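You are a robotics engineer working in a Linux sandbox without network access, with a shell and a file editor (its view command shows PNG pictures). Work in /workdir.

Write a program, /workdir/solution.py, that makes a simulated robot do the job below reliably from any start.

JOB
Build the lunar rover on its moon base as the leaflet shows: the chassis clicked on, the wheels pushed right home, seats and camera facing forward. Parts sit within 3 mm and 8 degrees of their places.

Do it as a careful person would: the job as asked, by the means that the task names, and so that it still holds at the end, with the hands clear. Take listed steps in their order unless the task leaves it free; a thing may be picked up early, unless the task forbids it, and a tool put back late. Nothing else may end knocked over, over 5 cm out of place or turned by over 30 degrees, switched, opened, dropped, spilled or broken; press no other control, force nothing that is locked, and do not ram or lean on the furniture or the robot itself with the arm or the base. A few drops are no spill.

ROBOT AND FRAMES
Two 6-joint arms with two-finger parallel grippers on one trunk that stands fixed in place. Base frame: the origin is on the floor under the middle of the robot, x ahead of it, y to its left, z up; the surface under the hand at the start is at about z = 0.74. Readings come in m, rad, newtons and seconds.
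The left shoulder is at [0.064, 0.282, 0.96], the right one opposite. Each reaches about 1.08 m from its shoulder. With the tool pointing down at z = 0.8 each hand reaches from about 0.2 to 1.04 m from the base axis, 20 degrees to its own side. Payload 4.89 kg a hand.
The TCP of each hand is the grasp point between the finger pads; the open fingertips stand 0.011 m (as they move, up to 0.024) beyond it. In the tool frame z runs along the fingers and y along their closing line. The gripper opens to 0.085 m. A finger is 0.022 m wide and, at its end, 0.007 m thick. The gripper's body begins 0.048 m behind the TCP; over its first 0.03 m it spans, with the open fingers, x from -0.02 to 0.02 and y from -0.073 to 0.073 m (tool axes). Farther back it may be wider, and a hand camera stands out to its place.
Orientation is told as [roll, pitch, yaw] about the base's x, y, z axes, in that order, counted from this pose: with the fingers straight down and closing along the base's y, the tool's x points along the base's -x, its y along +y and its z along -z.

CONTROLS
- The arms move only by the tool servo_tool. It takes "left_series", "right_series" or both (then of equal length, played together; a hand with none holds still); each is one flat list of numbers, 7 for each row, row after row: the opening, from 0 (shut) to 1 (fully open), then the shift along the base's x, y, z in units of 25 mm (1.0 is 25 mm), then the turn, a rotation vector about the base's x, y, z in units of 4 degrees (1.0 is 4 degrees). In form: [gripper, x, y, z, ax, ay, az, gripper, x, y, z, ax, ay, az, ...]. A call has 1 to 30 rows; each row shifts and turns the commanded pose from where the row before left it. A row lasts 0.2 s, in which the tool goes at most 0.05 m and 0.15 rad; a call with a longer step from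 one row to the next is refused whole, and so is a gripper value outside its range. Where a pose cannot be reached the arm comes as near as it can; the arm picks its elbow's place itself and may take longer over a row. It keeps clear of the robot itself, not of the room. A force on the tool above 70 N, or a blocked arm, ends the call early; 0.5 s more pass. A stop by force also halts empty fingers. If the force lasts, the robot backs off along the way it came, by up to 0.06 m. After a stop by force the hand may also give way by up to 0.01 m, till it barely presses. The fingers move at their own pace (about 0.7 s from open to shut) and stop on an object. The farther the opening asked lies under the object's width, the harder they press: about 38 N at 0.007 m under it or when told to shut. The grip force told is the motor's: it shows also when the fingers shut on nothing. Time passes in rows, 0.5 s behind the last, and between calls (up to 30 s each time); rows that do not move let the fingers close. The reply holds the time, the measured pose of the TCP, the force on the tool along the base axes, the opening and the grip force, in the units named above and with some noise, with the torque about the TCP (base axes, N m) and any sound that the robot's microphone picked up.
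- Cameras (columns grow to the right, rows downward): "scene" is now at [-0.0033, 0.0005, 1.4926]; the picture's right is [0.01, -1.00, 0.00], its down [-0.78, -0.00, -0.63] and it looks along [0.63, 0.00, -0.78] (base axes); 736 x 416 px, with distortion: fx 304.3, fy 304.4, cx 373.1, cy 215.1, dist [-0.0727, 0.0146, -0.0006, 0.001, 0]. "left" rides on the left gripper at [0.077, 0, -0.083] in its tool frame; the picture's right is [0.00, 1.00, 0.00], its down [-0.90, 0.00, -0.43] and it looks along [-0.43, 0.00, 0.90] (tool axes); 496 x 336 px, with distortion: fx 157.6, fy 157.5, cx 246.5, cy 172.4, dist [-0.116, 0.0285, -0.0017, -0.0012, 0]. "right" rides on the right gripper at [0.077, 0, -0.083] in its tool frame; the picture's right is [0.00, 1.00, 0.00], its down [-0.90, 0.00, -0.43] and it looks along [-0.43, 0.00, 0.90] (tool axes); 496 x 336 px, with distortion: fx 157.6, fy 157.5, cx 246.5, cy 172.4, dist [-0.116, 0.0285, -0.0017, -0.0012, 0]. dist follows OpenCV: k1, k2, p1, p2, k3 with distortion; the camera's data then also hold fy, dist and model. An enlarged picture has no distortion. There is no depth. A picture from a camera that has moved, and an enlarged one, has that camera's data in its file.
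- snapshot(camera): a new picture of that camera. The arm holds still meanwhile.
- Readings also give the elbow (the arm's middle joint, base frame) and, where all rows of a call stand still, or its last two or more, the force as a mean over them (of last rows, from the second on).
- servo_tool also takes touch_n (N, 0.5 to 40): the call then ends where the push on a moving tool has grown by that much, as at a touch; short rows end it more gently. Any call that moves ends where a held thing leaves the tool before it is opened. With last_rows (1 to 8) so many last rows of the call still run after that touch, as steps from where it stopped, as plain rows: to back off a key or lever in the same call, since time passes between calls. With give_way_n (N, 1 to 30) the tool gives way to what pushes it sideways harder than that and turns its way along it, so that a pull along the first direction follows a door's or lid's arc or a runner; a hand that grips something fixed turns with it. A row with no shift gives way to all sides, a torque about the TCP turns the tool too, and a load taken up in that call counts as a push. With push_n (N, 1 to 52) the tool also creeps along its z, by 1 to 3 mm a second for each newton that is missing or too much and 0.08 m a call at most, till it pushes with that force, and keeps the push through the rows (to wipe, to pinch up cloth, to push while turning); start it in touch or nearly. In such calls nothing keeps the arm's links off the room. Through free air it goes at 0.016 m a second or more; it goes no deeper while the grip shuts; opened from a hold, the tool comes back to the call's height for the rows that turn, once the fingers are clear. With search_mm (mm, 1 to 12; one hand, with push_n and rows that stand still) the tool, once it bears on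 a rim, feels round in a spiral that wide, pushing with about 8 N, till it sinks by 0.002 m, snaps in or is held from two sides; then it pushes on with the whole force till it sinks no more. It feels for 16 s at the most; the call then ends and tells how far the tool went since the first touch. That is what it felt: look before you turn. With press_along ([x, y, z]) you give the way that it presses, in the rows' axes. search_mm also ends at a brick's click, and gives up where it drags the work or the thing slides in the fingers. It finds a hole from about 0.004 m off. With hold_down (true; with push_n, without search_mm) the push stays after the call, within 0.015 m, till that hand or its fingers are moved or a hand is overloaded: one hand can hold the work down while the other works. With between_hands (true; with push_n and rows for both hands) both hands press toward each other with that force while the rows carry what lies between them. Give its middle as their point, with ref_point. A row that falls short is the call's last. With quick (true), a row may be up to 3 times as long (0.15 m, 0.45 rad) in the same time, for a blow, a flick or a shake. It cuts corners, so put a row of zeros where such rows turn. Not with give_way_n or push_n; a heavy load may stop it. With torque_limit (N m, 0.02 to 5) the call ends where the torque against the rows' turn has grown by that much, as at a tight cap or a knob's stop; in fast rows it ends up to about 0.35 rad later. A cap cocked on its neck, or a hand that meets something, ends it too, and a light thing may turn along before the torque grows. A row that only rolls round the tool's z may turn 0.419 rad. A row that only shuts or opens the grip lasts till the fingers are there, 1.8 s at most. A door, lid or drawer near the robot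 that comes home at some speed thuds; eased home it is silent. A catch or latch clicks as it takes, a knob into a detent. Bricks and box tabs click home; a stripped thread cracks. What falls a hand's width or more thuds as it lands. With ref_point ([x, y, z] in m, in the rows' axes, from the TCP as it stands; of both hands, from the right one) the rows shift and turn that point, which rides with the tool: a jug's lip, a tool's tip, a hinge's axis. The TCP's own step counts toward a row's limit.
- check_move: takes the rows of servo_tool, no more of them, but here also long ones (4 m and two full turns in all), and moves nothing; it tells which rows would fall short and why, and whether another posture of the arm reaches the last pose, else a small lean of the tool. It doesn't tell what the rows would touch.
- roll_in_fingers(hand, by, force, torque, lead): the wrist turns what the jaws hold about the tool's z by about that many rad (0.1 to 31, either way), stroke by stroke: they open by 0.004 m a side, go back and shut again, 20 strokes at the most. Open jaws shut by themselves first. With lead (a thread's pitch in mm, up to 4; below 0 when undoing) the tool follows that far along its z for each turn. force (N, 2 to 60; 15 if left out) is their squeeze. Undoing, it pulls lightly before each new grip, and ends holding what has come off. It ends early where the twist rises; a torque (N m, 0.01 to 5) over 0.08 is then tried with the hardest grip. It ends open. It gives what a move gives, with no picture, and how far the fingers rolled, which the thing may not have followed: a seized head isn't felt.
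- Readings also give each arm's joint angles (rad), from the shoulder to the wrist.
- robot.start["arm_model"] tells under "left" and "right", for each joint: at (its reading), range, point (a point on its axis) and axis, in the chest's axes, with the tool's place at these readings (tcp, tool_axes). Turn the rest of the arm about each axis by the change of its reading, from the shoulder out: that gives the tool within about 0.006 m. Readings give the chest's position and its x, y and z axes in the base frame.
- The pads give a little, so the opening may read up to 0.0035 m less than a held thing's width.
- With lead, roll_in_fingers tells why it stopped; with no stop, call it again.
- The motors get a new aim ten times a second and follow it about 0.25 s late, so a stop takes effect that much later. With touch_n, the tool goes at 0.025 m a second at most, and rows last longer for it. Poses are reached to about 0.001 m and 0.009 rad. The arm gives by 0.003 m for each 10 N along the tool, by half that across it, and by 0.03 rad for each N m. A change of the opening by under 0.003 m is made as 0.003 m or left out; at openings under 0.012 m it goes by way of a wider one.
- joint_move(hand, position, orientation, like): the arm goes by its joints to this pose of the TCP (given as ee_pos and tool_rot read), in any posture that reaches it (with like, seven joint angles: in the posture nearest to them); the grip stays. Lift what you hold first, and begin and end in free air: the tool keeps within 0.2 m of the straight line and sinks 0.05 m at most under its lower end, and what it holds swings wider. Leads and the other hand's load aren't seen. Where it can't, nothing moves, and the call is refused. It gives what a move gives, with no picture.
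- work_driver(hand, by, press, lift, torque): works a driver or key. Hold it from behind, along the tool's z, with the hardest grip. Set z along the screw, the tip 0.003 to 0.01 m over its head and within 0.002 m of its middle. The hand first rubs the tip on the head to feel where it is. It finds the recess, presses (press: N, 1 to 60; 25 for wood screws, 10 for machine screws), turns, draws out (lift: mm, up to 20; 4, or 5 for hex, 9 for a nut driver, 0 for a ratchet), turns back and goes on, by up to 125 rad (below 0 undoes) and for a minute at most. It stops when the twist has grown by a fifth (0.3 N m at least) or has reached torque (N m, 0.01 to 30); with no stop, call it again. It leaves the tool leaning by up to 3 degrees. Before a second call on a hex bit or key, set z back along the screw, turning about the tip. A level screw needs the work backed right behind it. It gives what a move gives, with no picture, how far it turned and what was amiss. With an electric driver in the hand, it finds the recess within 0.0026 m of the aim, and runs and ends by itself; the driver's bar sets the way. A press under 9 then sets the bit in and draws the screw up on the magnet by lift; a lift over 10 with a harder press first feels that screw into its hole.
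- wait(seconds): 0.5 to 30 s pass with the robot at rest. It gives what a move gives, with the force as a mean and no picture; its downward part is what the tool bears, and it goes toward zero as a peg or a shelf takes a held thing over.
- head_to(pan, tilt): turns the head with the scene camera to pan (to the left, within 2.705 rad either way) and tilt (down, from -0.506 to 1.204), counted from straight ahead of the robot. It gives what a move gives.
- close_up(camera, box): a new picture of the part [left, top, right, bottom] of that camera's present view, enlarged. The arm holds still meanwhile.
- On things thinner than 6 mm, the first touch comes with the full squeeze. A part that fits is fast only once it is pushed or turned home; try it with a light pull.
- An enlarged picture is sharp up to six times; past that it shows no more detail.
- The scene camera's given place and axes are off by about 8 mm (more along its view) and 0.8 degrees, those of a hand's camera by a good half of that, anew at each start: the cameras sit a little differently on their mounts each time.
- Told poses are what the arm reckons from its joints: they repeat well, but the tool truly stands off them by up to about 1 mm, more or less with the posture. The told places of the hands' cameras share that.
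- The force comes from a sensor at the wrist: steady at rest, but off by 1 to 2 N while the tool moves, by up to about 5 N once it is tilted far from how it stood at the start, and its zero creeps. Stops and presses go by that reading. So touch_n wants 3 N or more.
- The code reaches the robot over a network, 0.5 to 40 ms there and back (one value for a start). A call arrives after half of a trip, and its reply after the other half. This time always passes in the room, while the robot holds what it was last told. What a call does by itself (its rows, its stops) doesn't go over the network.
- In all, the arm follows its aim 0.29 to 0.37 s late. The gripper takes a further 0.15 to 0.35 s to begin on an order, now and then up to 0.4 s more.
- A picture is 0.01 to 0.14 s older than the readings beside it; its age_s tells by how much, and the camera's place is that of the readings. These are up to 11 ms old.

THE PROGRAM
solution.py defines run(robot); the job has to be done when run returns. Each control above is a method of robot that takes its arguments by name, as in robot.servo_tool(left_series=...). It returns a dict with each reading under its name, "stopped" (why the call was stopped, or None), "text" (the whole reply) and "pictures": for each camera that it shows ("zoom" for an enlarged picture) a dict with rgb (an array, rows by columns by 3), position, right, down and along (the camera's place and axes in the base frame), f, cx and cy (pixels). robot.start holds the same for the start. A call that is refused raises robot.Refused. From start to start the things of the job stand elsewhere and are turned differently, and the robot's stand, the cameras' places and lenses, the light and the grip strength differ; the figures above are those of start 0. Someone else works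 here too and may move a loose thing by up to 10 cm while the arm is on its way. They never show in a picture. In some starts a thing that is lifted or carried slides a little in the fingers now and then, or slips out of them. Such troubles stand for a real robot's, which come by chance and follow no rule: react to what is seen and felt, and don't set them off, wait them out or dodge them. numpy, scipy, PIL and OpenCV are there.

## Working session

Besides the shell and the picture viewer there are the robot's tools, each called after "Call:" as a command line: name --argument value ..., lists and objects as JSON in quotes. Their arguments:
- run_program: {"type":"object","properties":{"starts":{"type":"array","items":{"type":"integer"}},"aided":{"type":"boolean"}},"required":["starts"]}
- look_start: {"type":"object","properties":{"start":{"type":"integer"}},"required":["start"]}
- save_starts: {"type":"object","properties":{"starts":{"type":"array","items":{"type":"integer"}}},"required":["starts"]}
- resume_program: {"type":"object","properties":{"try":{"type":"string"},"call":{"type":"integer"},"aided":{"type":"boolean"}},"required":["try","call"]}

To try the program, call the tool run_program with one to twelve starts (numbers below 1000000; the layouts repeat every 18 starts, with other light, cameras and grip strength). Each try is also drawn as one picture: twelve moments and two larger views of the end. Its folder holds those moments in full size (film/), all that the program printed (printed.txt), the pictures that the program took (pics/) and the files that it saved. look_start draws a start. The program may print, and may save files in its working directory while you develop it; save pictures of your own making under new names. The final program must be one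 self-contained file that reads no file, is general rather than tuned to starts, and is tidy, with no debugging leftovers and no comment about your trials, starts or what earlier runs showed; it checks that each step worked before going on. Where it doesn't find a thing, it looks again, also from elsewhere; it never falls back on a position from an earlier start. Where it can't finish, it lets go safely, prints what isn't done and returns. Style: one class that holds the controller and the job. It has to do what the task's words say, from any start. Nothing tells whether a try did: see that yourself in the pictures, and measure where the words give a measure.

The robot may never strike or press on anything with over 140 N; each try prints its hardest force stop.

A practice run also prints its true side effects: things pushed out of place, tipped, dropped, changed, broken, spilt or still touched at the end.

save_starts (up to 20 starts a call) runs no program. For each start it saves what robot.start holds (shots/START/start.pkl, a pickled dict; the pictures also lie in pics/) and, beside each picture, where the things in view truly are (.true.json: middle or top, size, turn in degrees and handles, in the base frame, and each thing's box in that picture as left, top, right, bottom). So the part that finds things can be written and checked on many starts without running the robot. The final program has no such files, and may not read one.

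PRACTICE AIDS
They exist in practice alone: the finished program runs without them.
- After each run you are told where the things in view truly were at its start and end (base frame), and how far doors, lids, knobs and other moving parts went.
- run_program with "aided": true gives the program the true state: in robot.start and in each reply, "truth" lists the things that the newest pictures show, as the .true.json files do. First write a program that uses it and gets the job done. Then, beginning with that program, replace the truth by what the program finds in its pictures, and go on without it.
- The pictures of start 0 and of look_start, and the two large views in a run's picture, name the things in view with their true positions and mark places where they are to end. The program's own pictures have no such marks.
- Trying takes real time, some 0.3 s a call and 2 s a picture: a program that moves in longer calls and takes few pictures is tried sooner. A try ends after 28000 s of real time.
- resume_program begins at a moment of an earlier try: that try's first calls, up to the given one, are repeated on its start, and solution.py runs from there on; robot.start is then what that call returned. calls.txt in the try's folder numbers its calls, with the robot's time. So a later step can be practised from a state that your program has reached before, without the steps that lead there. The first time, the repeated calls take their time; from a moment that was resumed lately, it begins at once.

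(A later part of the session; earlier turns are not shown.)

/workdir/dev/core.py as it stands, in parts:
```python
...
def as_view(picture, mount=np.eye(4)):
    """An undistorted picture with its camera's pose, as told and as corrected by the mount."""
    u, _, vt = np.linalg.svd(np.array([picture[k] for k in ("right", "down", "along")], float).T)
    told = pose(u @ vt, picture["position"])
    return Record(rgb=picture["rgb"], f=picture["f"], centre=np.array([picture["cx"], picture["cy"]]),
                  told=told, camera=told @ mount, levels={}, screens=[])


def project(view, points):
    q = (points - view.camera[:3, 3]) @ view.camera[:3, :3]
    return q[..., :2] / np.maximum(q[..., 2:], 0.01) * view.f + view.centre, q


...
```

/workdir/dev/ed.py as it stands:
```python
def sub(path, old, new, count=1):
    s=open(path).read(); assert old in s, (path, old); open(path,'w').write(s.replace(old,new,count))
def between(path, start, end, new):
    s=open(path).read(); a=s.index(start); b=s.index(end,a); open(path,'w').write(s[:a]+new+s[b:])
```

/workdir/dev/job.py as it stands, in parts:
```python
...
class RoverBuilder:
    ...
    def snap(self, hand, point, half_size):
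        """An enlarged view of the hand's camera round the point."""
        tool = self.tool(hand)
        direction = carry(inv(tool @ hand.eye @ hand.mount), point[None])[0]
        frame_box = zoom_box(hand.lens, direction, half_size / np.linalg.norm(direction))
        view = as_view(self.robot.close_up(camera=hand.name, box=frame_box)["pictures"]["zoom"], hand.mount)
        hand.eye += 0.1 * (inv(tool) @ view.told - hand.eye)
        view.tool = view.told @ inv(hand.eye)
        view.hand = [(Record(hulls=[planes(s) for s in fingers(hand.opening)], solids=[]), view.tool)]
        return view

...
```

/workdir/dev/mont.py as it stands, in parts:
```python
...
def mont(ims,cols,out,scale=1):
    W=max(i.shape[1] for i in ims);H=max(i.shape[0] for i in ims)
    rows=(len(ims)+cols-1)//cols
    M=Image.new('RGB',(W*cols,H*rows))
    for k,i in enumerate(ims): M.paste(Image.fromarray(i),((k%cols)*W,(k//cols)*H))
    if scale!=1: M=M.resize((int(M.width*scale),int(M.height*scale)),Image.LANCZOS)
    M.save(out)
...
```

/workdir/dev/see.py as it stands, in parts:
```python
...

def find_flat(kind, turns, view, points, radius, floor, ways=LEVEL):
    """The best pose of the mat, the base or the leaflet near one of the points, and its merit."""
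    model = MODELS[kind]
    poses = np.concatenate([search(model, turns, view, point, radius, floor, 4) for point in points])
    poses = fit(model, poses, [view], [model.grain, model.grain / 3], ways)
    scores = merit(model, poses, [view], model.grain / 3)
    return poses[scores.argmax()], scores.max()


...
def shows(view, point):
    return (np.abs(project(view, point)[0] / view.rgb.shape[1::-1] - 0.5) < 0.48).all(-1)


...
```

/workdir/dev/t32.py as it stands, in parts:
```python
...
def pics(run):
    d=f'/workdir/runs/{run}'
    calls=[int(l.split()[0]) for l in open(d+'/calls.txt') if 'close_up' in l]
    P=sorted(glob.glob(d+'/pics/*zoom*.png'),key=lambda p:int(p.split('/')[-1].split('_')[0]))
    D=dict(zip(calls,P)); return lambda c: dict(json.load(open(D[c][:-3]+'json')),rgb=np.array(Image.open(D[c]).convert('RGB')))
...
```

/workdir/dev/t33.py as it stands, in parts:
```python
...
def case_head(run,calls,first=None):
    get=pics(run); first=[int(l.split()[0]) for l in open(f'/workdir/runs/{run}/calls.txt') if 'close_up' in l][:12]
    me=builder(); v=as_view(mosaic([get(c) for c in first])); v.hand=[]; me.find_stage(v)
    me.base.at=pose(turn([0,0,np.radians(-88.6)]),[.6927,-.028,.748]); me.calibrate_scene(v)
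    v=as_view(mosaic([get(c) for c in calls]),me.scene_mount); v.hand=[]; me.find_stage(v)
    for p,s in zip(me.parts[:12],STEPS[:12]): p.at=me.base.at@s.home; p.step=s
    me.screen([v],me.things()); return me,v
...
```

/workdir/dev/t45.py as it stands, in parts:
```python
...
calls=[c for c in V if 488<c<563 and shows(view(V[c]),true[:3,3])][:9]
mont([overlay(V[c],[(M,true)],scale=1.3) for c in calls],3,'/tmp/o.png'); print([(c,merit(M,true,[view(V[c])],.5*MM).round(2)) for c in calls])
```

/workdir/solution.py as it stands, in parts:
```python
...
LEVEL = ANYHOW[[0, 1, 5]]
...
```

Call:
run_program --starts '[2042,2022,2029,2061,2026,2028]'

```text
start 2042: the program ran to its end; ended at 1003 s after 543 calls; force stops 0; side effects: none; picture: runs/036_start2042/film.png
truly, at the start (base frame, m): moon base middle [0.582, -0.05, 0.772], turned -90.0 degrees; rover wheel middle [0.447, -0.249, 0.772], turned -90.0 degrees; rover wheel middle [0.507, -0.249, 0.772], turned -90.0 degrees; rover wheel middle [0.447, -0.349, 0.772], turned -90.0 degrees; rover wheel middle [0.507, -0.349, 0.772], turned -90.0 degrees; rover seat middle [0.483, 0.3, 0.767], turned -106.0 degrees; rover seat middle [0.423, 0.302, 0.767], turned 31.0 degrees; control console middle [0.513, 0.348, 0.763], turned -3.0 degrees; sample chest middle [0.463, 0.213, 0.758], turned 24.0 degrees; rover camera middle [0.499, 0.159, 0.767], turned -141.0 degrees; battery block middle [0.39, 0.114, 0.76], turned -93.0 degrees; solar roof middle [0.714, -0.308, 0.755], turned -175.0 degrees; aerial mast middle [0.71, -0.106, 0.784], turned 52.0 degrees; aerial dish middle [0.473, -0.48, 0.756], turned -151.0 degrees; rover chassis middle [0.622, 0.22, 0.76], turned -87.0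 degrees; rover leaflet middle [0.888, -0.091, 0.873], turned -83.0 degrees
truly, at the end (base frame, m): moon base middle [0.581, -0.05, 0.772], turned -90.0 degrees; rover wheel middle [0.624, 0.014, 0.793], turned -90.0 degrees; rover wheel middle [0.538, 0.014, 0.793], turned -90.0 degrees; rover wheel middle [0.624, -0.114, 0.793], turned -90.0 degrees; rover wheel middle [0.538, -0.114, 0.793], turned -90.0 degrees; rover seat middle [0.566, -0.059, 0.819], turned -90.0 degrees; rover seat middle [0.595, -0.059, 0.819], turned -90.0 degrees; control console middle [0.581, -0.028, 0.815], turned -90.0 degrees; sample chest middle [0.581, 0.005, 0.81], turned -90.0 degrees; rover camera middle [0.581, 0.042, 0.819], turned -90.0 degrees; battery block middle [0.581, -0.102, 0.815], turned -90.0 degrees; solar roof middle [0.581, -0.102, 0.829], turned -90.0 degrees; aerial mast middle [0.581, -0.138, 0.836], turned 124.0 degrees; aerial dish middle [0.581, -0.139, 0.877], turned -31.0 degrees; rover chassis middle [0.581, -0.05, 0.8], turned -90.0 degrees
Setback: the seat isn't where it was
The rover is built.

start 2022: the program ran to its end; ended at 967 s after 536 calls; force stops 0; side effects: none; picture: runs/036_start2022/film.png
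truly, at the start (base frame, m): moon base middle [0.654, 0.034, 0.772], turned -90.0 degrees; rover wheel middle [0.52, -0.165, 0.772], turned -90.0 degrees; rover wheel middle [0.58, -0.165, 0.772], turned -90.0 degrees; rover wheel middle [0.52, -0.265, 0.772], turned -90.0 degrees; rover wheel middle [0.58, -0.265, 0.772], turned -90.0 degrees; rover seat middle [0.57, 0.379, 0.767], turned 125.0 degrees; rover seat middle [0.539, 0.436, 0.767], turned -80.0 degrees; control console middle [0.659, 0.329, 0.763], turned 28.0 degrees; sample chest middle [0.618, 0.442, 0.756], turned -179.0 degrees; rover camera middle [0.611, 0.252, 0.767], turned 157.0 degrees; battery block middle [0.776, 0.155, 0.763], turned -7.0 degrees; solar roof middle [0.522, -0.012, 0.755], turned -132.0 degrees; aerial mast middle [0.718, -0.135, 0.784], turned 14.0 degrees; aerial dish middle [0.737, -0.305, 0.763], turned -134.0 degrees; rover chassis middle [0.757, 0.361, 0.76], turned 86.0 degrees; rover board middle [0.634, 0.034, 0.748], turned -90.0 degrees
truly, at the end (base frame, m): moon base middle [0.654, 0.034, 0.772], turned -90.0 degrees; rover wheel middle [0.697, 0.099, 0.793], turned -90.0 degrees; rover wheel middle [0.61, 0.098, 0.793], turned -90.0 degrees; rover wheel middle [0.698, -0.029, 0.793], turned -90.0 degrees; rover wheel middle [0.611, -0.03, 0.793], turned -90.0 degrees; rover seat middle [0.639, 0.025, 0.819], turned -90.0 degrees; rover seat middle [0.669, 0.025, 0.819], turned -90.0 degrees; control console middle [0.653, 0.057, 0.815], turned -90.0 degrees; sample chest middle [0.653, 0.089, 0.81], turned 90.0 degrees; rover camera middle [0.653, 0.127, 0.819], turned -90.0 degrees; battery block middle [0.655, -0.018, 0.815], turned -90.0 degrees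; solar roof middle [0.655, -0.018, 0.829], turned -89.0 degrees; aerial mast middle [0.655, -0.054, 0.836], turned 97.0 degrees; aerial dish middle [0.654, -0.054, 0.877], turned -120.0 degrees; rover chassis middle [0.654, 0.034, 0.8], turned -90.0 degrees
The rover is built.

start 2029: the program ran to its end; ended at 1008 s after 544 calls; force stops 0; side effects: none; picture: runs/036_start2029/film.png
truly, at the start (base frame, m): moon base middle [0.632, 0.05, 0.772], turned -90.0 degrees; rover wheel middle [0.497, -0.149, 0.772], turned -90.0 degrees; rover wheel middle [0.557, -0.149, 0.772], turned -90.0 degrees; rover wheel middle [0.497, -0.249, 0.772], turned -90.0 degrees; rover wheel middle [0.557, -0.249, 0.772], turned -90.0 degrees; rover seat middle [0.567, 0.4, 0.767], turned -82.0 degrees; rover seat middle [0.496, 0.36, 0.767], turned 88.0 degrees; control console middle [0.503, 0.319, 0.763], turned 170.0 degrees; sample chest middle [0.568, 0.449, 0.758], turned 37.0 degrees; rover camera middle [0.576, 0.221, 0.767], turned -4.0 degrees; battery block middle [0.443, 0.058, 0.761], turned -98.0 degrees; solar roof middle [0.756, -0.22, 0.755], turned -160.0 degrees; aerial mast middle [0.75, -0.14, 0.784], turned -73.0 degrees; aerial dish middle [0.613, -0.27, 0.763], turned -149.0 degrees; rover chassis middle [0.672, 0.32, 0.76], turned -87.0 degrees; rover board middle [0.612, 0.05, 0.748], turned -90.0 degrees
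truly, at the end (base frame, m): moon base middle [0.631, 0.05, 0.772], turned -90.0 degrees; rover wheel middle [0.675, 0.113, 0.793], turned -90.0 degrees; rover wheel middle [0.588, 0.114, 0.793], turned -90.0 degrees; rover wheel middle [0.674, -0.015, 0.793], turned -90.0 degrees; rover wheel middle [0.588, -0.014, 0.793], turned -90.0 degrees; rover seat middle [0.645, 0.041, 0.819], turned -90.0 degrees; rover seat middle [0.617, 0.041, 0.819], turned -90.0 degrees; control console middle [0.631, 0.072, 0.815], turned -90.0 degrees; sample chest middle [0.631, 0.104, 0.81], turned -91.0 degrees; rover camera middle [0.631, 0.142, 0.819], turned -90.0 degrees; battery block middle [0.631, -0.002, 0.815], turned -90.0 degrees; solar roof middle [0.631, -0.002, 0.829], turned -90.0 degrees; aerial mast middle [0.631, -0.039, 0.836], turned 2.0 degrees; aerial dish middle [0.63, -0.039, 0.877], turned -119.0 degrees; rover chassis middle [0.631, 0.05, 0.8], turned -90.0 degrees
The rover is built.

start 2061: the program ran to its end; ended at 1045 s after 588 calls; force stops 0; side effects: none; picture: runs/036_start2061/film.png
truly, at the start (base frame, m): moon base middle [0.693, -0.028, 0.772], turned -89.0 degrees; rover wheel middle [0.497, -0.299, 0.772], turned -90.0 degrees; rover wheel middle [0.557, -0.299, 0.772], turned -90.0 degrees; rover wheel middle [0.497, -0.399, 0.772], turned -90.0 degrees; rover wheel middle [0.557, -0.399, 0.772], turned -90.0 degrees; rover seat middle [0.643, 0.276, 0.767], turned 74.0 degrees; rover seat middle [0.467, 0.316, 0.759], turned -108.0 degrees; control console middle [0.548, 0.227, 0.763], turned 42.0 degrees; sample chest middle [0.468, 0.235, 0.758], turned -29.0 degrees; rover camera middle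 [0.516, 0.118, 0.767], turned 12.0 degrees; battery block middle [0.516, 0.023, 0.763], turned 137.0 degrees; solar roof middle [0.646, -0.241, 0.755], turned -177.0 degrees; aerial mast middle [0.822, -0.384, 0.748], turned 92.0 degrees; aerial dish middle [0.691, -0.497, 0.763], turned -115.0 degrees; rover chassis middle [0.706, 0.187, 0.76], turned -179.0 degrees; rover board middle [0.612, -0.1, 0.748], turned -90.0 degrees
truly, at the end (base frame, m): moon base middle [0.692, -0.028, 0.772], turned -88.0 degrees; rover wheel middle [0.734, 0.037, 0.793], turned -88.0 degrees; rover wheel middle [0.647, 0.035, 0.793], turned -88.0 degrees; rover wheel middle [0.737, -0.091, 0.793], turned -88.0 degrees; rover wheel middle [0.651, -0.093, 0.793], turned -88.0 degrees; rover seat middle [0.678, -0.037, 0.819], turned -88.0 degrees; rover seat middle [0.707, -0.036, 0.819], turned -88.0 degrees; control console middle [0.692, -0.005, 0.815], turned -88.0 degrees; sample chest middle [0.691, 0.027, 0.81], turned -89.0 degrees; rover camera middle [0.69, 0.065, 0.819], turned -88.0 degrees; battery block middle [0.694, -0.08, 0.815], turned 91.0 degrees; solar roof middle [0.694, -0.08, 0.829], turned -88.0 degrees; aerial mast middle [0.695, -0.116, 0.836], turned 105.0 degrees; aerial dish middle [0.694, -0.116, 0.877], turned -83.0 degrees; rover chassis middle [0.692, -0.028, 0.8], turned -88.0 degrees
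Setback: the battery isn't where it was
The rover is built.

start 2026: the program ran to its end; ended at 988 s after 545 calls; force stops 0; side effects: none; picture: runs/036_start2026/film.png
truly, at the start (base frame, m): moon base middle [0.665, -0.02, 0.772], turned 7.0 degrees; rover wheel middle [0.535, -0.274, 0.772], turned -89.0 degrees; rover wheel middle [0.595, -0.273, 0.772], turned -89.0 degrees; rover wheel middle [0.536, -0.374, 0.772], turned -89.0 degrees; rover wheel middle [0.596, -0.373, 0.772], turned -89.0 degrees; rover seat middle [0.608, 0.274, 0.767], turned -54.0 degrees; rover seat middle [0.551, 0.302, 0.767], turned 55.0 degrees; control console middle [0.545, 0.246, 0.763], turned -32.0 degrees; sample chest middle [0.627, 0.31, 0.758], turned 131.0 degrees; rover camera middle [0.584, 0.122, 0.767], turned -83.0 degrees; battery block middle [0.489, 0.208, 0.763], turned -22.0 degrees; solar roof middle [0.492, -0.415, 0.755], turned 164.0 degrees; aerial mast middle [0.528, -0.195, 0.784], turned -96.0 degrees; aerial dish middle [0.731, -0.485, 0.757], turned -130.0 degrees; rover chassis middle [0.766, 0.246, 0.76], turned -158.0 degrees; rover board middle [0.647, -0.074, 0.748], turned -89.0 degrees
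truly, at the end (base frame, m): moon base middle [0.665, -0.02, 0.772], turned 7.0 degrees; rover wheel middle [0.723, 0.031, 0.793], turned 7.0 degrees; rover wheel middle [0.606, -0.071, 0.793], turned 7.0 degrees; rover wheel middle [0.733, -0.055, 0.793], turned 7.0 degrees; rover wheel middle [0.596, 0.015, 0.793], turned 7.0 degrees; rover seat middle [0.675, -0.033, 0.819], turned 7.0 degrees; rover seat middle [0.671, -0.004, 0.819], turned 7.0 degrees; control console middle [0.642, -0.023, 0.815], turned 7.0 degrees; sample chest middle [0.61, -0.027, 0.81], turned -173.0 degrees; rover camera middle [0.573, -0.031, 0.819], turned 7.0 degrees; battery block middle [0.716, -0.013, 0.815], turned 7.0 degrees; solar roof middle [0.716, -0.013, 0.829], turned -173.0 degrees; aerial mast middle [0.752, -0.009, 0.836], turned -101.0 degrees; aerial dish middle [0.752, -0.008, 0.877], turned 158.0 degrees; rover chassis middle [0.665, -0.02, 0.8], turned 7.0 degrees
The rover is built.

start 2028: the program ran to its end; ended at 963 s after 539 calls; force stops 0; side effects: none; picture: runs/036_start2028/film.png
truly, at the start (base frame, m): moon base middle [0.732, 0.094, 0.772], turned 170.0 degrees; rover wheel middle [0.597, -0.149, 0.772], turned -90.0 degrees; rover wheel middle [0.657, -0.149, 0.772], turned -90.0 degrees; rover wheel middle [0.597, -0.249, 0.772], turned -90.0 degrees; rover wheel middle [0.657, -0.249, 0.772], turned -90.0 degrees; rover seat middle [0.637, 0.474, 0.752], turned 172.0 degrees; rover seat middle [0.584, 0.449, 0.767], turned -165.0 degrees; control console middle [0.696, 0.31, 0.763], turned -55.0 degrees; sample chest middle [0.57, 0.342, 0.758], turned 149.0 degrees; rover camera middle [0.651, 0.246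, 0.767], turned -84.0 degrees; battery block middle [0.565, 0.244, 0.763], turned 176.0 degrees; solar roof middle [0.689, -0.07, 0.755], turned -130.0 degrees; aerial mast middle [0.538, -0.328, 0.776], turned -172.0 degrees; aerial dish middle [0.836, -0.223, 0.763], turned 154.0 degrees; rover chassis middle [0.781, 0.417, 0.76], turned -173.0 degrees; rover board middle [0.712, 0.05, 0.748], turned -90.0 degrees
truly, at the end (base frame, m): moon base middle [0.732, 0.093, 0.772], turned 170.0 degrees; rover wheel middle [0.788, 0.04, 0.793], turned -9.0 degrees; rover wheel middle [0.802, 0.125, 0.793], turned 171.0 degrees; rover wheel middle [0.661, 0.061, 0.793], turned -9.0 degrees; rover wheel middle [0.675, 0.147, 0.793], turned -9.0 degrees; rover seat middle [0.72, 0.081, 0.819], turned 170.0 degrees; rover seat middle [0.725, 0.109, 0.819], turned 171.0 degrees; control console middle [0.753, 0.089, 0.815], turned 171.0 degrees; sample chest middle [0.786, 0.084, 0.81], turned 171.0 degrees; rover camera middle [0.823, 0.078, 0.819], turned 170.0 degrees; battery block middle [0.68, 0.102, 0.815], turned 170.0 degrees; solar roof middle [0.68, 0.102, 0.829], turned 171.0 degrees; aerial mast middle [0.645, 0.108, 0.836], turned 179.0 degrees; aerial dish middle [0.644, 0.108, 0.877], turned 174.0 degrees; rover chassis middle [0.732, 0.093, 0.8], turned 171.0 degrees
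The rover is built.
```

```bash
cd /workdir/dev; export PYTHONPATH=.:$PYTHONPATH; python sm.py 036 2>/dev/null | grep -v "heard: snap'\]$" | cut -c1-260 | head -50; grep -h -B4 -A8 SETBACK ../runs/036_start2042/log.txt ../runs/036_start2061/log.txt | cut -c1-200
```

```text
== 036_start2022  789 #536 END [] t 967.1 [' 349']
   #305 console: probes 1 held d[-0.   0.   1.9] r0.0 sup 0.71/0.81/0.83
   #391 battery: probes 2 
   #466 mast: probes 1 held d[-0.3 -0.  -0.2] r-0.0 sup 0.40/0.43/0.50
   #496 dish: probes 1 held d[-0.1  1.1 -0.2] r-0.6 sup 0.41/0.41/0.66
== 036_start2026  824 #545 END [] t 988.3 [' 361']
   #300 right seat: probes 2 
   #475 mast: probes 1 realign d[ 0.2 -0.3  0. ] s0.40
== 036_start2028  724 #539 END [] t 962.9 [' 336']
   #264 right seat: probes 0 seat side1 ax0 c8.7 tilt 44/45 | seat side1 ax0 c9.4 tilt 29/60
   #342 chest: probes 1 held d[ 0.5 -0.   2.1] r3.4 sup 0.59/0.64/0.81
   #487 dish: probes 2 held d[-0.2  1.5 -0.1] r-0.6 sup 0.39/0.39/0.70
== 036_start2029  802 #544 END [] t 1008.4 [' 365']
   #262 right seat: probes 0 locate chest n3 m0.78 lead0.06 T0 [567.4 | locate chest n4 m0.76 lead0.09 T0 [567.4 | #270 plan seat NONE 0.1s
   #321 console: probes 2 held d[-0.  -0.1  3.2] r-0.0 sup 0.68/0.78/0.79
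   #409 battery: probes 1 held d[-0.4 -0.1  2.7] r3.0 sup 0.53/0.62/0.91
   #444 roof: probes 1 held d[ 0.  -0.3 -1.9] r-0.0 sup 0.69/0.59/0.73
   #507 dish: probes 1 rover d[ 0.5 -0.4] yaw-0.02 sup 0.55 | rover d[-0.2  0. ] yaw-0.05 sup 0.55
== 036_start2042  762 #543 END [] t 1003.0 [' 360']
   #216 left seat: probes 1 locate console n3 m0.74 lead0.06 T1 [512 | locate console n4 m0.73 lead0.11 T1 [512
   #269 right seat: probes 0 realign d[-0.1 -1.7 -0.1] s0.11 | #272 SETBACK Setback("the seat isn't where it was") sup 0.10964197340861613 ['build', 'take']
   #500 dish: probes 1 dish side-1 ax1 c0.1 tilt 16/30
== 036_start2061  796 #588 END [] t 1045.3 [' 384']
   #254 right seat: probes 0 #265 plan seat NONE 0.1s
   #401 battery: probes 0 realign d[ 0.4  0.7 -0. ] s0.11 | #412 SETBACK Setback("the battery isn't where it was") sup 0.11090869187284962 ['build', 'take']
   #497 mast: probes 0 #501 plan mast NONE 0.3s | #501 plan mast NONE 0.2s | #501 plan mast NONE 0.2s | #501 plan mast NONE 0.0s | #501 plan mast NONE 0.0s
   #518 mast: probes 1 mast side-1 ax1 c10.2 tilt 34/60 | rover d[0.2 0.1] yaw-0.01 sup 0.52 | rover d[-0.4 -0.1] yaw0.02 sup 0.55
 398 #269  in_place left seat n1 True [0.85 0.87 0.87 0.87 0.87 0.28]
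 398 #269 STEP right seat
 398 #269  plan seat side1 ax0 c1.8 tilt 1/0 0.1s
 402 #272  realign d[-0.1 -1.7 -0.1] s0.11 
 402 #272 SETBACK Setback("the seat isn't where it was") sup 0.10964197340861613 ['build', 'take']
 417 #286  flat mat 0.76 [560.75 -50.61 748.  ]
 417 #286  flat leaflet 0.79 [ 797.5  -102.88  740.34]
 418 #286  still base True [0.89]
 418 #286  still seat False [0.09]
 420 #286 spot () 2s seat[506 303] console[513 348] chest[462 213] camera[499 159] battery[390 114] roof[ 717 -308] mast[ 711 -107] dish[ 474 -482] mem 360
 429 #293  rover d[-0.2  0.3] yaw0.18 sup 0.74 
 430 #293 STEP right seat
 438 #302  locate seat n2 m0.72 lead0.29 T0 [505.06 301.87 767.93]  1.6s
--
 558 #401 STEP battery
 565 #407  locate battery n2 m0.86 lead0.15 T0 [515.99  22.86 763.23]  2.4s
 566 #407  plan battery side1 ax1 c2.0 tilt 15/15 1.5s
 571 #412  realign d[ 0.4  0.7 -0. ] s0.11 
 571 #412 SETBACK Setback("the battery isn't where it was") sup 0.11090869187284962 ['build', 'take']
 583 #427  flat mat 0.74 [ 609.52 -100.05  748.  ]
 583 #427  flat leaflet 0.80 [ 830.17 -101.85  740.34]
 583 #427  still base True [0.87]
 583 #427  still battery False [0.1]
 587 #427 spot () 3s battery[542 103] roof[ 640 -239] mast[ 810 -381] dish[ 690 -499] mem 384
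 596 #434  rover d[-0.6 -0. ] yaw-0.40 sup 0.67 
 598 #434 STEP battery
 607 #439  locate battery n2 m0.85 lead0.16 T1 [545.97 103.13 762.98]  2.6s
```

```bash
cd /workdir/dev; export PYTHONPATH=.:$PYTHONPATH; cat build.py; python build.py; cd ..; awk 'length>120' solution.py; cat /tmp/u.py; python /tmp/u.py; grep -n "#" solution.py | grep -v -- "-----"; head -30 solution.py; python -m pyflakes solution.py 2>&1 | head
```

```text
import sys,re
out=[]
for n in('core','find','models','plan','see','job'):
    s=open(f'/workdir/dev/{n}.py').read()
    s=re.sub(r'^from (core|find|models|plan|see) import \*\n','',s,flags=re.M).replace('from scipy import sparse\n','')
    out.append(s.strip('\n'))
s='\n\n\n'.join(out).replace('from scipy.spatial import KDTree','from scipy import sparse\nfrom scipy.spatial import KDTree')+'\n'
s=re.sub(r'\n{4,}','\n\n\n',s)
for extra in sys.argv[1:]: s+='\n\n'+re.sub(r'^from job import \*\n','',open(f'/workdir/dev/{extra}.py').read(),flags=re.M)
open('/workdir/solution.py','w').write(s); compile(s,'s','exec'); print(len(s.split('\n')),'lines')
1840 lines
import ast,re,collections
s=open('/workdir/solution.py').read(); t=ast.parse(s)
names=[]
for n in ast.walk(t):
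    if isinstance(n,(ast.FunctionDef,ast.ClassDef)): names.append(n.name)
for n in t.body:
    if isinstance(n,ast.Assign):
        for x in ast.walk(n.targets[0]):
            if isinstance(x,ast.Name): names.append(x.id)
    if isinstance(n,(ast.Import,ast.ImportFrom)): names+=[a.asname or a.name for a in n.names]
print('unused',[n for n in names if len(re.findall(r'\b'+n+r'\b',s))<2], 'dups',[n for n,c in collections.Counter(names).items() if c>1])
for f in ast.walk(t):
    if isinstance(f,ast.FunctionDef):
        st={x.id for x in ast.walk(f) if isinstance(x,ast.Name) and isinstance(x.ctx,ast.Store)}|{a.arg for a in f.args.args}
        ld={x.id for x in ast.walk(f) if isinstance(x,ast.Name) and isinstance(x.ctx,ast.Load)}
        if st-ld-{'_','self'}: print(f.name,st-ld-{'_','self'})
unused ['__init__'] dups ['run', 'MODELS', 'SAME']
429:# For each paint: stretches of tint (log red/green, log blue/green), each with its range of brightness.
650:MODELS["mast"].plain[:] = False  # Its sheen looks like edges.
670:# The merit at which a part counts as seen from afar; those that a smaller one could be taken for come first.
677:# The patches by which each part may be pinched: the closing axis, and the box between the pads.
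691:# The turns that leave each part the same.
"""Builds the lunar rover on its moon base.

The kit's parts are known by their shapes and paints. The head's camera finds them, the hands' cameras place them
closely, and each is gripped gently, pushed home by feel and looked at again before the next one is taken.
Poses are 4 x 4 matrices in the robot's base frame, in metres; most functions also take stacks of them.
"""
import collections
import contextlib
import functools
import itertools
from types import SimpleNamespace as Record

import cv2
import numpy as np
from scipy import sparse
from scipy.spatial import KDTree
from scipy.spatial.transform import Rotation

MM = 0.001
TABLE, MAT, WALLS = 0.74, 0.008, 0.76
EX, EY, EZ = np.eye(3)
SIDES = (-1, 1)
ANYHOW = np.eye(6)
LEVEL = ANYHOW[[0, 1, 5]]


# ---------------------------------------------------------------- poses

def unit(v):
    return v / (np.linalg.norm(v, axis=-1, keepdims=True) + 1e-12)
python3.13: No module named pyflakes
```

```bash
cd /workdir/dev; export PYTHONPATH=.:$PYTHONPATH; grep -n "find_flat(" *.py | grep -v "^t[0-9]" | cut -c1-170; cat > /tmp/e.py <<'P'
from ed import *
sub('see.py','radius, floor, ways=LEVEL):','radius, floor):')
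sub('see.py','[model.grain, model.grain / 3], ways)','[model.grain, model.grain / 3], LEVEL)')
P
python /tmp/e.py; python build.py; cp see.py old/v036/; md5sum ../solution.py
```

```text
job.py:217:        mat, _ = find_flat("mat", postures([EZ], 3)[60:], *self.screen([view], []), [middle], 0.2, TABLE)
job.py:223:        leaflet, score = find_flat("leaflet", LEAFLET_TURNS, view, behind, 0.15, TABLE)
job.py:229:        base, score = find_flat("base", postures([EZ], 6, 180), view, places, 0.05, TABLE + MAT)
job.py:254:        seen, _ = find_flat("base", at[None, :3, :3], view, [centre(self.base)], 0.08, TABLE + MAT)
see.py:75:def find_flat(kind, turns, view, points, radius, floor, ways=LEVEL):
see.py:87:    for at in [find_flat("base", postures([EZ], 4, 180), view, [point], 0.04, TABLE + MAT)[0] for view in views]:
1840 lines
0ed03ffdbffb6a9a1b43c6e070d6565b  ../solution.py
```

Call:
run_program --starts '[3006,3009,3013,3017,3020,3023]'

```text
start 3006: the program ran to its end; ended at 1407 s after 637 calls; force stops 0; side effects: none; picture: runs/037_start3006/film.png
truly, at the start (base frame, m): moon base middle [0.651, -0.018, 0.772], turned -95.0 degrees; rover wheel middle [0.497, -0.199, 0.772], turned -90.0 degrees; rover wheel middle [0.557, -0.199, 0.772], turned -90.0 degrees; rover wheel middle [0.497, -0.299, 0.772], turned -90.0 degrees; rover wheel middle [0.557, -0.299, 0.772], turned -90.0 degrees; rover seat middle [0.558, 0.384, 0.767], turned 127.0 degrees; rover seat middle [0.497, 0.35, 0.767], turned -95.0 degrees; control console middle [0.57, 0.315, 0.763], turned -88.0 degrees; sample chest middle [0.635, 0.414, 0.755], turned -170.0 degrees; rover camera middle [0.561, 0.222, 0.767], turned -78.0 degrees; battery block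 middle [0.488, -0.002, 0.763], turned -49.0 degrees; solar roof middle [0.767, -0.307, 0.755], turned -28.0 degrees; aerial mast middle [0.453, -0.314, 0.784], turned 7.0 degrees; aerial dish middle [0.579, -0.418, 0.755], turned -31.0 degrees; rover chassis middle [0.672, 0.27, 0.76], turned -87.0 degrees; rover board middle [0.612, 0.0, 0.748], turned -90.0 degrees
truly, at the end (base frame, m): moon base middle [0.651, -0.018, 0.772], turned -95.0 degrees; rover wheel middle [0.699, 0.042, 0.793], turned -95.0 degrees; rover wheel middle [0.613, 0.049, 0.793], turned -95.0 degrees; rover wheel middle [0.689, -0.085, 0.793], turned -95.0 degrees; rover wheel middle [0.603, -0.078, 0.793], turned -95.0 degrees; rover seat middle [0.665, -0.028, 0.819], turned -93.0 degrees; rover seat middle [0.636, -0.026, 0.819], turned -95.0 degrees; control console middle [0.653, 0.004, 0.815], turned -94.0 degrees; sample chest middle [0.656, 0.037, 0.81], turned -94.0 degrees; rover camera middle [0.658, 0.074, 0.819], turned -94.0 degrees; battery block middle [0.647, -0.07, 0.815], turned -94.0 degrees; solar roof middle [0.647, -0.069, 0.829], turned 86.0 degrees; aerial mast middle [0.644, -0.106, 0.836], turned 97.0 degrees; aerial dish middle [0.644, -0.105, 0.877], turned 70.0 degrees; rover chassis middle [0.651, -0.018, 0.8], turned -95.0 degrees
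Setback: the roof slipped out of the fingers
The rover is built.

start 3009: the program ran to its end; ended at 1079 s after 593 calls; force stops 0; side effects: none; picture: runs/037_start3009/film.png
truly, at the start (base frame, m): moon base middle [0.669, 0.058, 0.772], turned -101.0 degrees; rover wheel middle [0.495, -0.154, 0.772], turned -90.0 degrees; rover wheel middle [0.555, -0.153, 0.772], turned -90.0 degrees; rover wheel middle [0.496, -0.254, 0.772], turned -90.0 degrees; rover wheel middle [0.556, -0.253, 0.772], turned -90.0 degrees; rover seat middle [0.63, 0.482, 0.752], turned -176.0 degrees; rover seat middle [0.463, 0.482, 0.752], turned -55.0 degrees; control console middle [0.576, 0.456, 0.76], turned -144.0 degrees; sample chest middle [0.532, 0.328, 0.758], turned -132.0 degrees; rover camera middle [0.546, 0.242, 0.767], turned -84.0 degrees; battery block middle [0.492, -0.056, 0.763], turned -107.0 degrees; solar roof middle [0.568, -0.326, 0.755], turned -106.0 degrees; aerial mast middle [0.728, -0.227, 0.784], turned -90.0 degrees; aerial dish middle [0.675, -0.353, 0.763], turned -169.0 degrees; rover chassis middle [0.667, 0.316, 0.76], turned -87.0 degrees; rover board middle [0.609, 0.046, 0.748], turned -90.0 degrees
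truly, at the end (base frame, m): moon base middle [0.667, 0.058, 0.772], turned -101.0 degrees; rover wheel middle [0.722, 0.113, 0.793], turned -101.0 degrees; rover wheel middle [0.637, 0.129, 0.793], turned -101.0 degrees; rover wheel middle [0.697, -0.013, 0.793], turned -101.0 degrees; rover wheel middle [0.613, 0.004, 0.793], turned -101.0 degrees; rover seat middle [0.651, 0.052, 0.819], turned -101.0 degrees; rover seat middle [0.68, 0.047, 0.819], turned -101.0 degrees; control console middle [0.671, 0.08, 0.815], turned -101.0 degrees; sample chest middle [0.678, 0.112, 0.81], turned 79.0 degrees; rover camera middle [0.685, 0.149, 0.819], turned -101.0 degrees; battery block middle [0.658, 0.007, 0.815], turned -101.0 degrees; solar roof middle [0.658, 0.007, 0.829], turned -101.0 degrees; aerial mast middle [0.65, -0.028, 0.836], turned -20.0 degrees; aerial dish middle [0.65, -0.028, 0.877], turned -150.0 degrees; rover chassis middle [0.667, 0.058, 0.8], turned -101.0 degrees
Setback: the seat isn't where it was
The rover is built.

start 3013: the program ran to its end; ended at 939 s after 512 calls; force stops 0; side effects: none; picture: runs/037_start3013/film.png
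truly, at the start (base frame, m): moon base middle [0.682, 0.0, 0.772], turned -90.0 degrees; rover wheel middle [0.547, -0.198, 0.772], turned -90.0 degrees; rover wheel middle [0.607, -0.198, 0.772], turned -90.0 degrees; rover wheel middle [0.547, -0.298, 0.772], turned -90.0 degrees; rover wheel middle [0.607, -0.298, 0.772], turned -90.0 degrees; rover seat middle [0.59, 0.299, 0.767], turned 83.0 degrees; rover seat middle [0.566, 0.376, 0.767], turned -81.0 degrees; control console middle [0.642, 0.425, 0.747], turned 48.0 degrees; sample chest middle [0.512, 0.301, 0.758], turned -86.0 degrees; rover camera middle [0.643, 0.215, 0.767], turned -134.0 degrees; battery block middle [0.54, 0.061, 0.763], turned 178.0 degrees; solar roof middle [0.752, -0.2, 0.755], turned 125.0 degrees; aerial mast middle [0.664, -0.347, 0.784], turned 7.0 degrees; aerial dish middle [0.494, -0.374, 0.755], turned 100.0 degrees; rover chassis middle [0.743, 0.267, 0.76], turned -87.0 degrees; rover board middle [0.662, 0.0, 0.748], turned -90.0 degrees
truly, at the end (base frame, m): moon base middle [0.682, 0.0, 0.772], turned -90.0 degrees; rover wheel middle [0.725, 0.064, 0.793], turned -90.0 degrees; rover wheel middle [0.639, 0.064, 0.793], turned -90.0 degrees; rover wheel middle [0.724, -0.064, 0.793], turned -90.0 degrees; rover wheel middle [0.638, -0.064, 0.793], turned -90.0 degrees; rover seat middle [0.667, -0.009, 0.819], turned -90.0 degrees; rover seat middle [0.696, -0.009, 0.819], turned -90.0 degrees; control console middle [0.682, 0.022, 0.815], turned -91.0 degrees; sample chest middle [0.682, 0.055, 0.81], turned -90.0 degrees; rover camera middle [0.682, 0.092, 0.819], turned -90.0 degrees; battery block middle [0.681, -0.052, 0.815], turned 90.0 degrees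; solar roof middle [0.681, -0.052, 0.829], turned -90.0 degrees; aerial mast middle [0.681, -0.088, 0.836], turned 103.0 degrees; aerial dish middle [0.681, -0.088, 0.877], turned 129.0 degrees; rover chassis middle [0.682, 0.0, 0.8], turned -90.0 degrees
The rover is built.

start 3017: the program ran to its end; ended at 1756 s after 887 calls; force stops 0; side effects: none; picture: runs/037_start3017/film.png
truly, at the start (base frame, m): moon base middle [0.732, -0.05, 0.772], turned -90.0 degrees; rover wheel middle [0.597, -0.249, 0.772], turned -90.0 degrees; rover wheel middle [0.657, -0.249, 0.772], turned -90.0 degrees; rover wheel middle [0.597, -0.349, 0.772], turned -90.0 degrees; rover wheel middle [0.657, -0.349, 0.772], turned -90.0 degrees; rover seat middle [0.643, 0.294, 0.767], turned 175.0 degrees; rover seat middle [0.583, 0.293, 0.767], turned -62.0 degrees; control console middle [0.583, 0.383, 0.751], turned 83.0 degrees; sample chest middle [0.611, 0.237, 0.758], turned 45.0 degrees; rover camera middle [0.662, 0.143, 0.767], turned 15.0 degrees; battery block middle [0.857, 0.044, 0.763], turned -28.0 degrees; solar roof middle [0.541, -0.24, 0.752], turned -170.0 degrees; aerial mast middle [0.751, -0.415, 0.784], turned -5.0 degrees; aerial dish middle [0.599, -0.439, 0.763], turned -135.0 degrees; rover chassis middle [0.772, 0.22, 0.76], turned -87.0 degrees; rover board middle [0.712, -0.05, 0.748], turned -90.0 degrees
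truly, at the end (base frame, m): moon base middle [0.732, -0.05, 0.772], turned -90.0 degrees; rover wheel middle [0.775, 0.014, 0.793], turned -90.0 degrees; rover wheel middle [0.689, 0.014, 0.793], turned -90.0 degrees; rover wheel middle [0.775, -0.114, 0.793], turned -90.0 degrees; rover wheel middle [0.688, -0.114, 0.793], turned -90.0 degrees; rover seat middle [0.717, -0.059, 0.819], turned -90.0 degrees; rover seat middle [0.746, -0.06, 0.819], turned -90.0 degrees; control console middle [0.583, 0.383, 0.751], turned 83.0 degrees; sample chest middle [0.611, 0.237, 0.758], turned 45.0 degrees; rover camera middle [0.662, 0.143, 0.767], turned 15.0 degrees; battery block middle [0.857, 0.044, 0.763], turned -28.0 degrees; solar roof middle [0.54, -0.24, 0.752], turned -171.0 degrees; aerial mast middle [0.751, -0.415, 0.784], turned -5.0 degrees; aerial dish middle [0.599, -0.439, 0.763], turned -135.0 degrees; rover chassis middle [0.732, -0.05, 0.8], turned -90.0 degrees
Setback: the console can't be found
Setback: the console can't be gripped where it lies
Setback: the console can't be gripped where it lies
Setback: the console can't be gripped where it lies
Setback: the console can't be gripped where it lies
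Setback: the console can't be gripped where it lies
Setback: the console can't be gripped where it lies
Setback: the console can't be gripped where it lies
Not done: console, chest, camera, battery, roof, mast, dish

start 3020: the program ran to its end; ended at 1053 s after 581 calls; force stops 0; side effects: none; picture: runs/037_start3020/film.png
truly, at the start (base frame, m): moon base middle [0.582, 0.0, 0.772], turned -90.0 degrees; rover wheel middle [0.447, -0.199, 0.772], turned -90.0 degrees; rover wheel middle [0.507, -0.199, 0.772], turned -90.0 degrees; rover wheel middle [0.447, -0.299, 0.772], turned -90.0 degrees; rover wheel middle [0.507, -0.299, 0.772], turned -90.0 degrees; rover seat middle [0.505, 0.415, 0.764], turned -146.0 degrees; rover seat middle [0.476, 0.362, 0.767], turned -2.0 degrees; control console middle [0.48, 0.283, 0.763], turned -21.0 degrees; sample chest middle [0.453, 0.416, 0.755], turned 149.0 degrees; rover camera middle [0.539, 0.152, 0.767], turned -4.0 degrees; battery block middle [0.472, 0.156, 0.763], turned 85.0 degrees; solar roof middle [0.395, 0.047, 0.753], turned -33.0 degrees; aerial mast middle [0.593, -0.288, 0.784], turned -180.0 degrees; aerial dish middle [0.541, -0.412, 0.757], turned 131.0 degrees; rover chassis middle [0.632, 0.303, 0.76], turned 67.0 degrees; rover board middle [0.562, 0.0, 0.748], turned -90.0 degrees
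truly, at the end (base frame, m): moon base middle [0.581, 0.0, 0.772], turned -90.0 degrees; rover wheel middle [0.624, 0.064, 0.793], turned -90.0 degrees; rover wheel middle [0.538, 0.064, 0.793], turned -90.0 degrees; rover wheel middle [0.625, -0.064, 0.793], turned -90.0 degrees; rover wheel middle [0.538, -0.064, 0.793], turned -90.0 degrees; rover seat middle [0.595, -0.009, 0.819], turned -90.0 degrees; rover seat middle [0.566, -0.009, 0.819], turned -90.0 degrees; control console middle [0.581, 0.023, 0.815], turned -90.0 degrees; sample chest middle [0.581, 0.055, 0.81], turned 90.0 degrees; rover camera middle [0.581, 0.093, 0.819], turned -89.0 degrees; battery block middle [0.581, -0.052, 0.815], turned 90.0 degrees; solar roof middle [0.581, -0.052, 0.829], turned -90.0 degrees; aerial mast middle [0.582, -0.088, 0.836], turned -86.0 degrees; aerial dish middle [0.582, -0.088, 0.877], turned -120.0 degrees; rover chassis middle [0.581, 0.0, 0.8], turned -90.0 degrees
Setback: the chassis slipped out of the fingers
The rover is built.

start 3023: the program ran to its end; ended at 969 s after 535 calls; force stops 0; side effects: none; picture: runs/037_start3023/film.png
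truly, at the start (base frame, m): moon base middle [0.672, -0.114, 0.772], turned -91.0 degrees; rover wheel middle [0.533, -0.31, 0.772], turned -91.0 degrees; rover wheel middle [0.593, -0.312, 0.772], turned -91.0 degrees; rover wheel middle [0.531, -0.41, 0.772], turned -91.0 degrees; rover wheel middle [0.591, -0.412, 0.772], turned -91.0 degrees; rover seat middle [0.573, 0.316, 0.752], turned -136.0 degrees; rover seat middle [0.556, 0.22, 0.767], turned -78.0 degrees; control console middle [0.589, 0.14, 0.763], turned 7.0 degrees; sample chest middle [0.611, 0.23, 0.758], turned 109.0 degrees; rover camera middle [0.595, 0.084, 0.767], turned -85.0 degrees; battery block middle [0.512, -0.03, 0.763], turned 97.0 degrees; solar roof middle [0.504, -0.505, 0.755], turned 114.0 degrees; aerial mast middle [0.787, -0.379, 0.784], turned -138.0 degrees; aerial dish middle [0.768, -0.473, 0.763], turned -89.0 degrees; rover chassis middle [0.717, 0.155, 0.76], turned -88.0 degrees; rover board middle [0.652, -0.114, 0.748], turned -91.0 degrees
truly, at the end (base frame, m): moon base middle [0.671, -0.114, 0.772], turned -91.0 degrees; rover wheel middle [0.716, -0.051, 0.793], turned -91.0 degrees; rover wheel middle [0.629, -0.05, 0.793], turned -91.0 degrees; rover wheel middle [0.713, -0.179, 0.793], turned -91.0 degrees; rover wheel middle [0.627, -0.178, 0.793], turned -91.0 degrees; rover seat middle [0.685, -0.124, 0.819], turned -91.0 degrees; rover seat middle [0.656, -0.123, 0.819], turned -91.0 degrees; control console middle [0.672, -0.092, 0.815], turned -91.0 degrees; sample chest middle [0.672, -0.06, 0.81], turned 89.0 degrees; rover camera middle [0.673, -0.022, 0.819], turned -91.0 degrees; battery block middle [0.67, -0.167, 0.815], turned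 89.0 degrees; solar roof middle [0.67, -0.167, 0.829], turned -91.0 degrees; aerial mast middle [0.669, -0.203, 0.836], turned -38.0 degrees; aerial dish middle [0.669, -0.203, 0.877], turned -61.0 degrees; rover chassis middle [0.671, -0.114, 0.8], turned -91.0 degrees
The rover is built.
```

```bash
cd /workdir/runs/037_start3017; awk '{print $1,$4}' calls.txt | awk '$2!="servo_tool"{printf "%s%s ", $1, ($2=="head_to"?"H":"")}' | cut -c1-3000; cd /workdir/dev;  export PYTHONPATH=.:$PYTHONPATH; cat > t48.py <<'P'
"""close-ups of a final run that show a point: args run x y z from to"""
from t36 import *
import sys
run=sys.argv[1]; p=np.array([float(x) for x in sys.argv[2:5]]); get=pics(run); ims=[]
calls=[int(l.split()[0]) for l in open(f'/workdir/runs/{run}/calls.txt') if 'close_up' in l]
for c in calls:
    if not int(sys.argv[5])<=c<=int(sys.argv[6]): continue
    v=as_view(get(c))
    if shows(v,p) and len(ims)<20:
        u=project(v,p)[0].astype(int); k=int(.05*v.f/project(v,p)[1][2]); im=np.pad(v.rgb,((k,k),(k,k),(0,0)))[u[1]:u[1]+2*k,u[0]:u[0]+2*k]
        im=cv2.resize(im,(300,300),interpolation=cv2.INTER_CUBIC); cv2.putText(im,str(c),(5,20),0,.7,(255,255,0),2); ims.append(im)
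mont(ims,5,'/tmp/o.png')
P
python t48.py 037_start3017 .583 .383 .751 0 900
```

```text
3H 4 5 6 7 8 9 10 11 12 13 14 15 17 20 23 25 26 29 32 34 36 37 40 42 46 48 51 53 58 63 66 67 70 71 78 79 89 93 95 99 102 107 110 111 114 115 123 124 126 128 131 136 141 142 145 146 155 156 160 162 164 168 171 176 179 180 183 184 190 191 193 197 202 207 211 212 215 216 224 225 230 233 236 238 241 246 249 250 255 256 265 266 269 274 278 279 283 284 292 293 296H 297 298 299 300 301 302 303 304 305 306 307 308 309H 310 311 312 313 314 315 316 317 318 319 320 321 322H 323 324 325 326 327 328 329 330 331 332 333 334 337 339 342 346 348H 349 350 351 352 353 354 355 356 357 358 359 360 362 365 368 370 372 374 378 382 384 386 390 392 395 397 399 401 403 405H 406 407 408 409 410 411 412 413 414 415 416 417 418H 419 420 421 422 423 424 425 426 427 428 429 430 431H 432 433 434 435 436 437 438 439 440 441 442 443 444H 445 446 447 448 449 450 451 452 453 454 455 456 457H 458 459 460 461 462 463 464 465 466 467 468 469 470H 471 472 473 474 475 476 477 478 479 480 481 482 483H 484 485 486 487 488 489 490 491 492 493 494 495 496H 497 498 499 500 501 502 503 504 505 506 507 508 509H 510 511 512 513 514 515 516 517 518 519 520 521 523 527 530 533 536 538 540 542 544 546 548 550 553 557 559 562 564 571 573 575 578 581 583 585 587 589 591 596 600H 601 602 603 604 605 606 607 608 609 610 611 612 613H 614 615 616 617 618 619 620 621 622 623 624 625 628 630 634 636 640 642H 643 644 645 646 647 648 649 650 651 652 653 654 655H 656 657 658 659 660 661 662 663 664 665 666 667 671 673 675 677H 678 679 680 681 682 683 684 685 686 687 688 689 690H 691 692 693 694 695 696 697 698 699 700 701 702 706 708 712 714H 715 716 717 718 719 720 721 722 723 724 725 726 727H 728 729 730 731 732 733 734 735 736 737 738 739 743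 745 747 751 755 758H 759 760 761 762 763 764 765 766 767 768 769 770 771H 772 773 774 775 776 777 778 779 780 781 782 783 787 789 791 795H 796 797 798 799 800 801 802 803 804 805 806 807 808H 809 810 811 812 813 814 815 816 817 818 819 820 823 826 828 830 834 836H 837 838 839 840 841 842 843 844 845 846 847 848 849H 850 851 852 853 854 855 856 857 858 859 860 861 862H 863 864 865 866 867 868 869 870 871 872 873 874 878 882 886 
```

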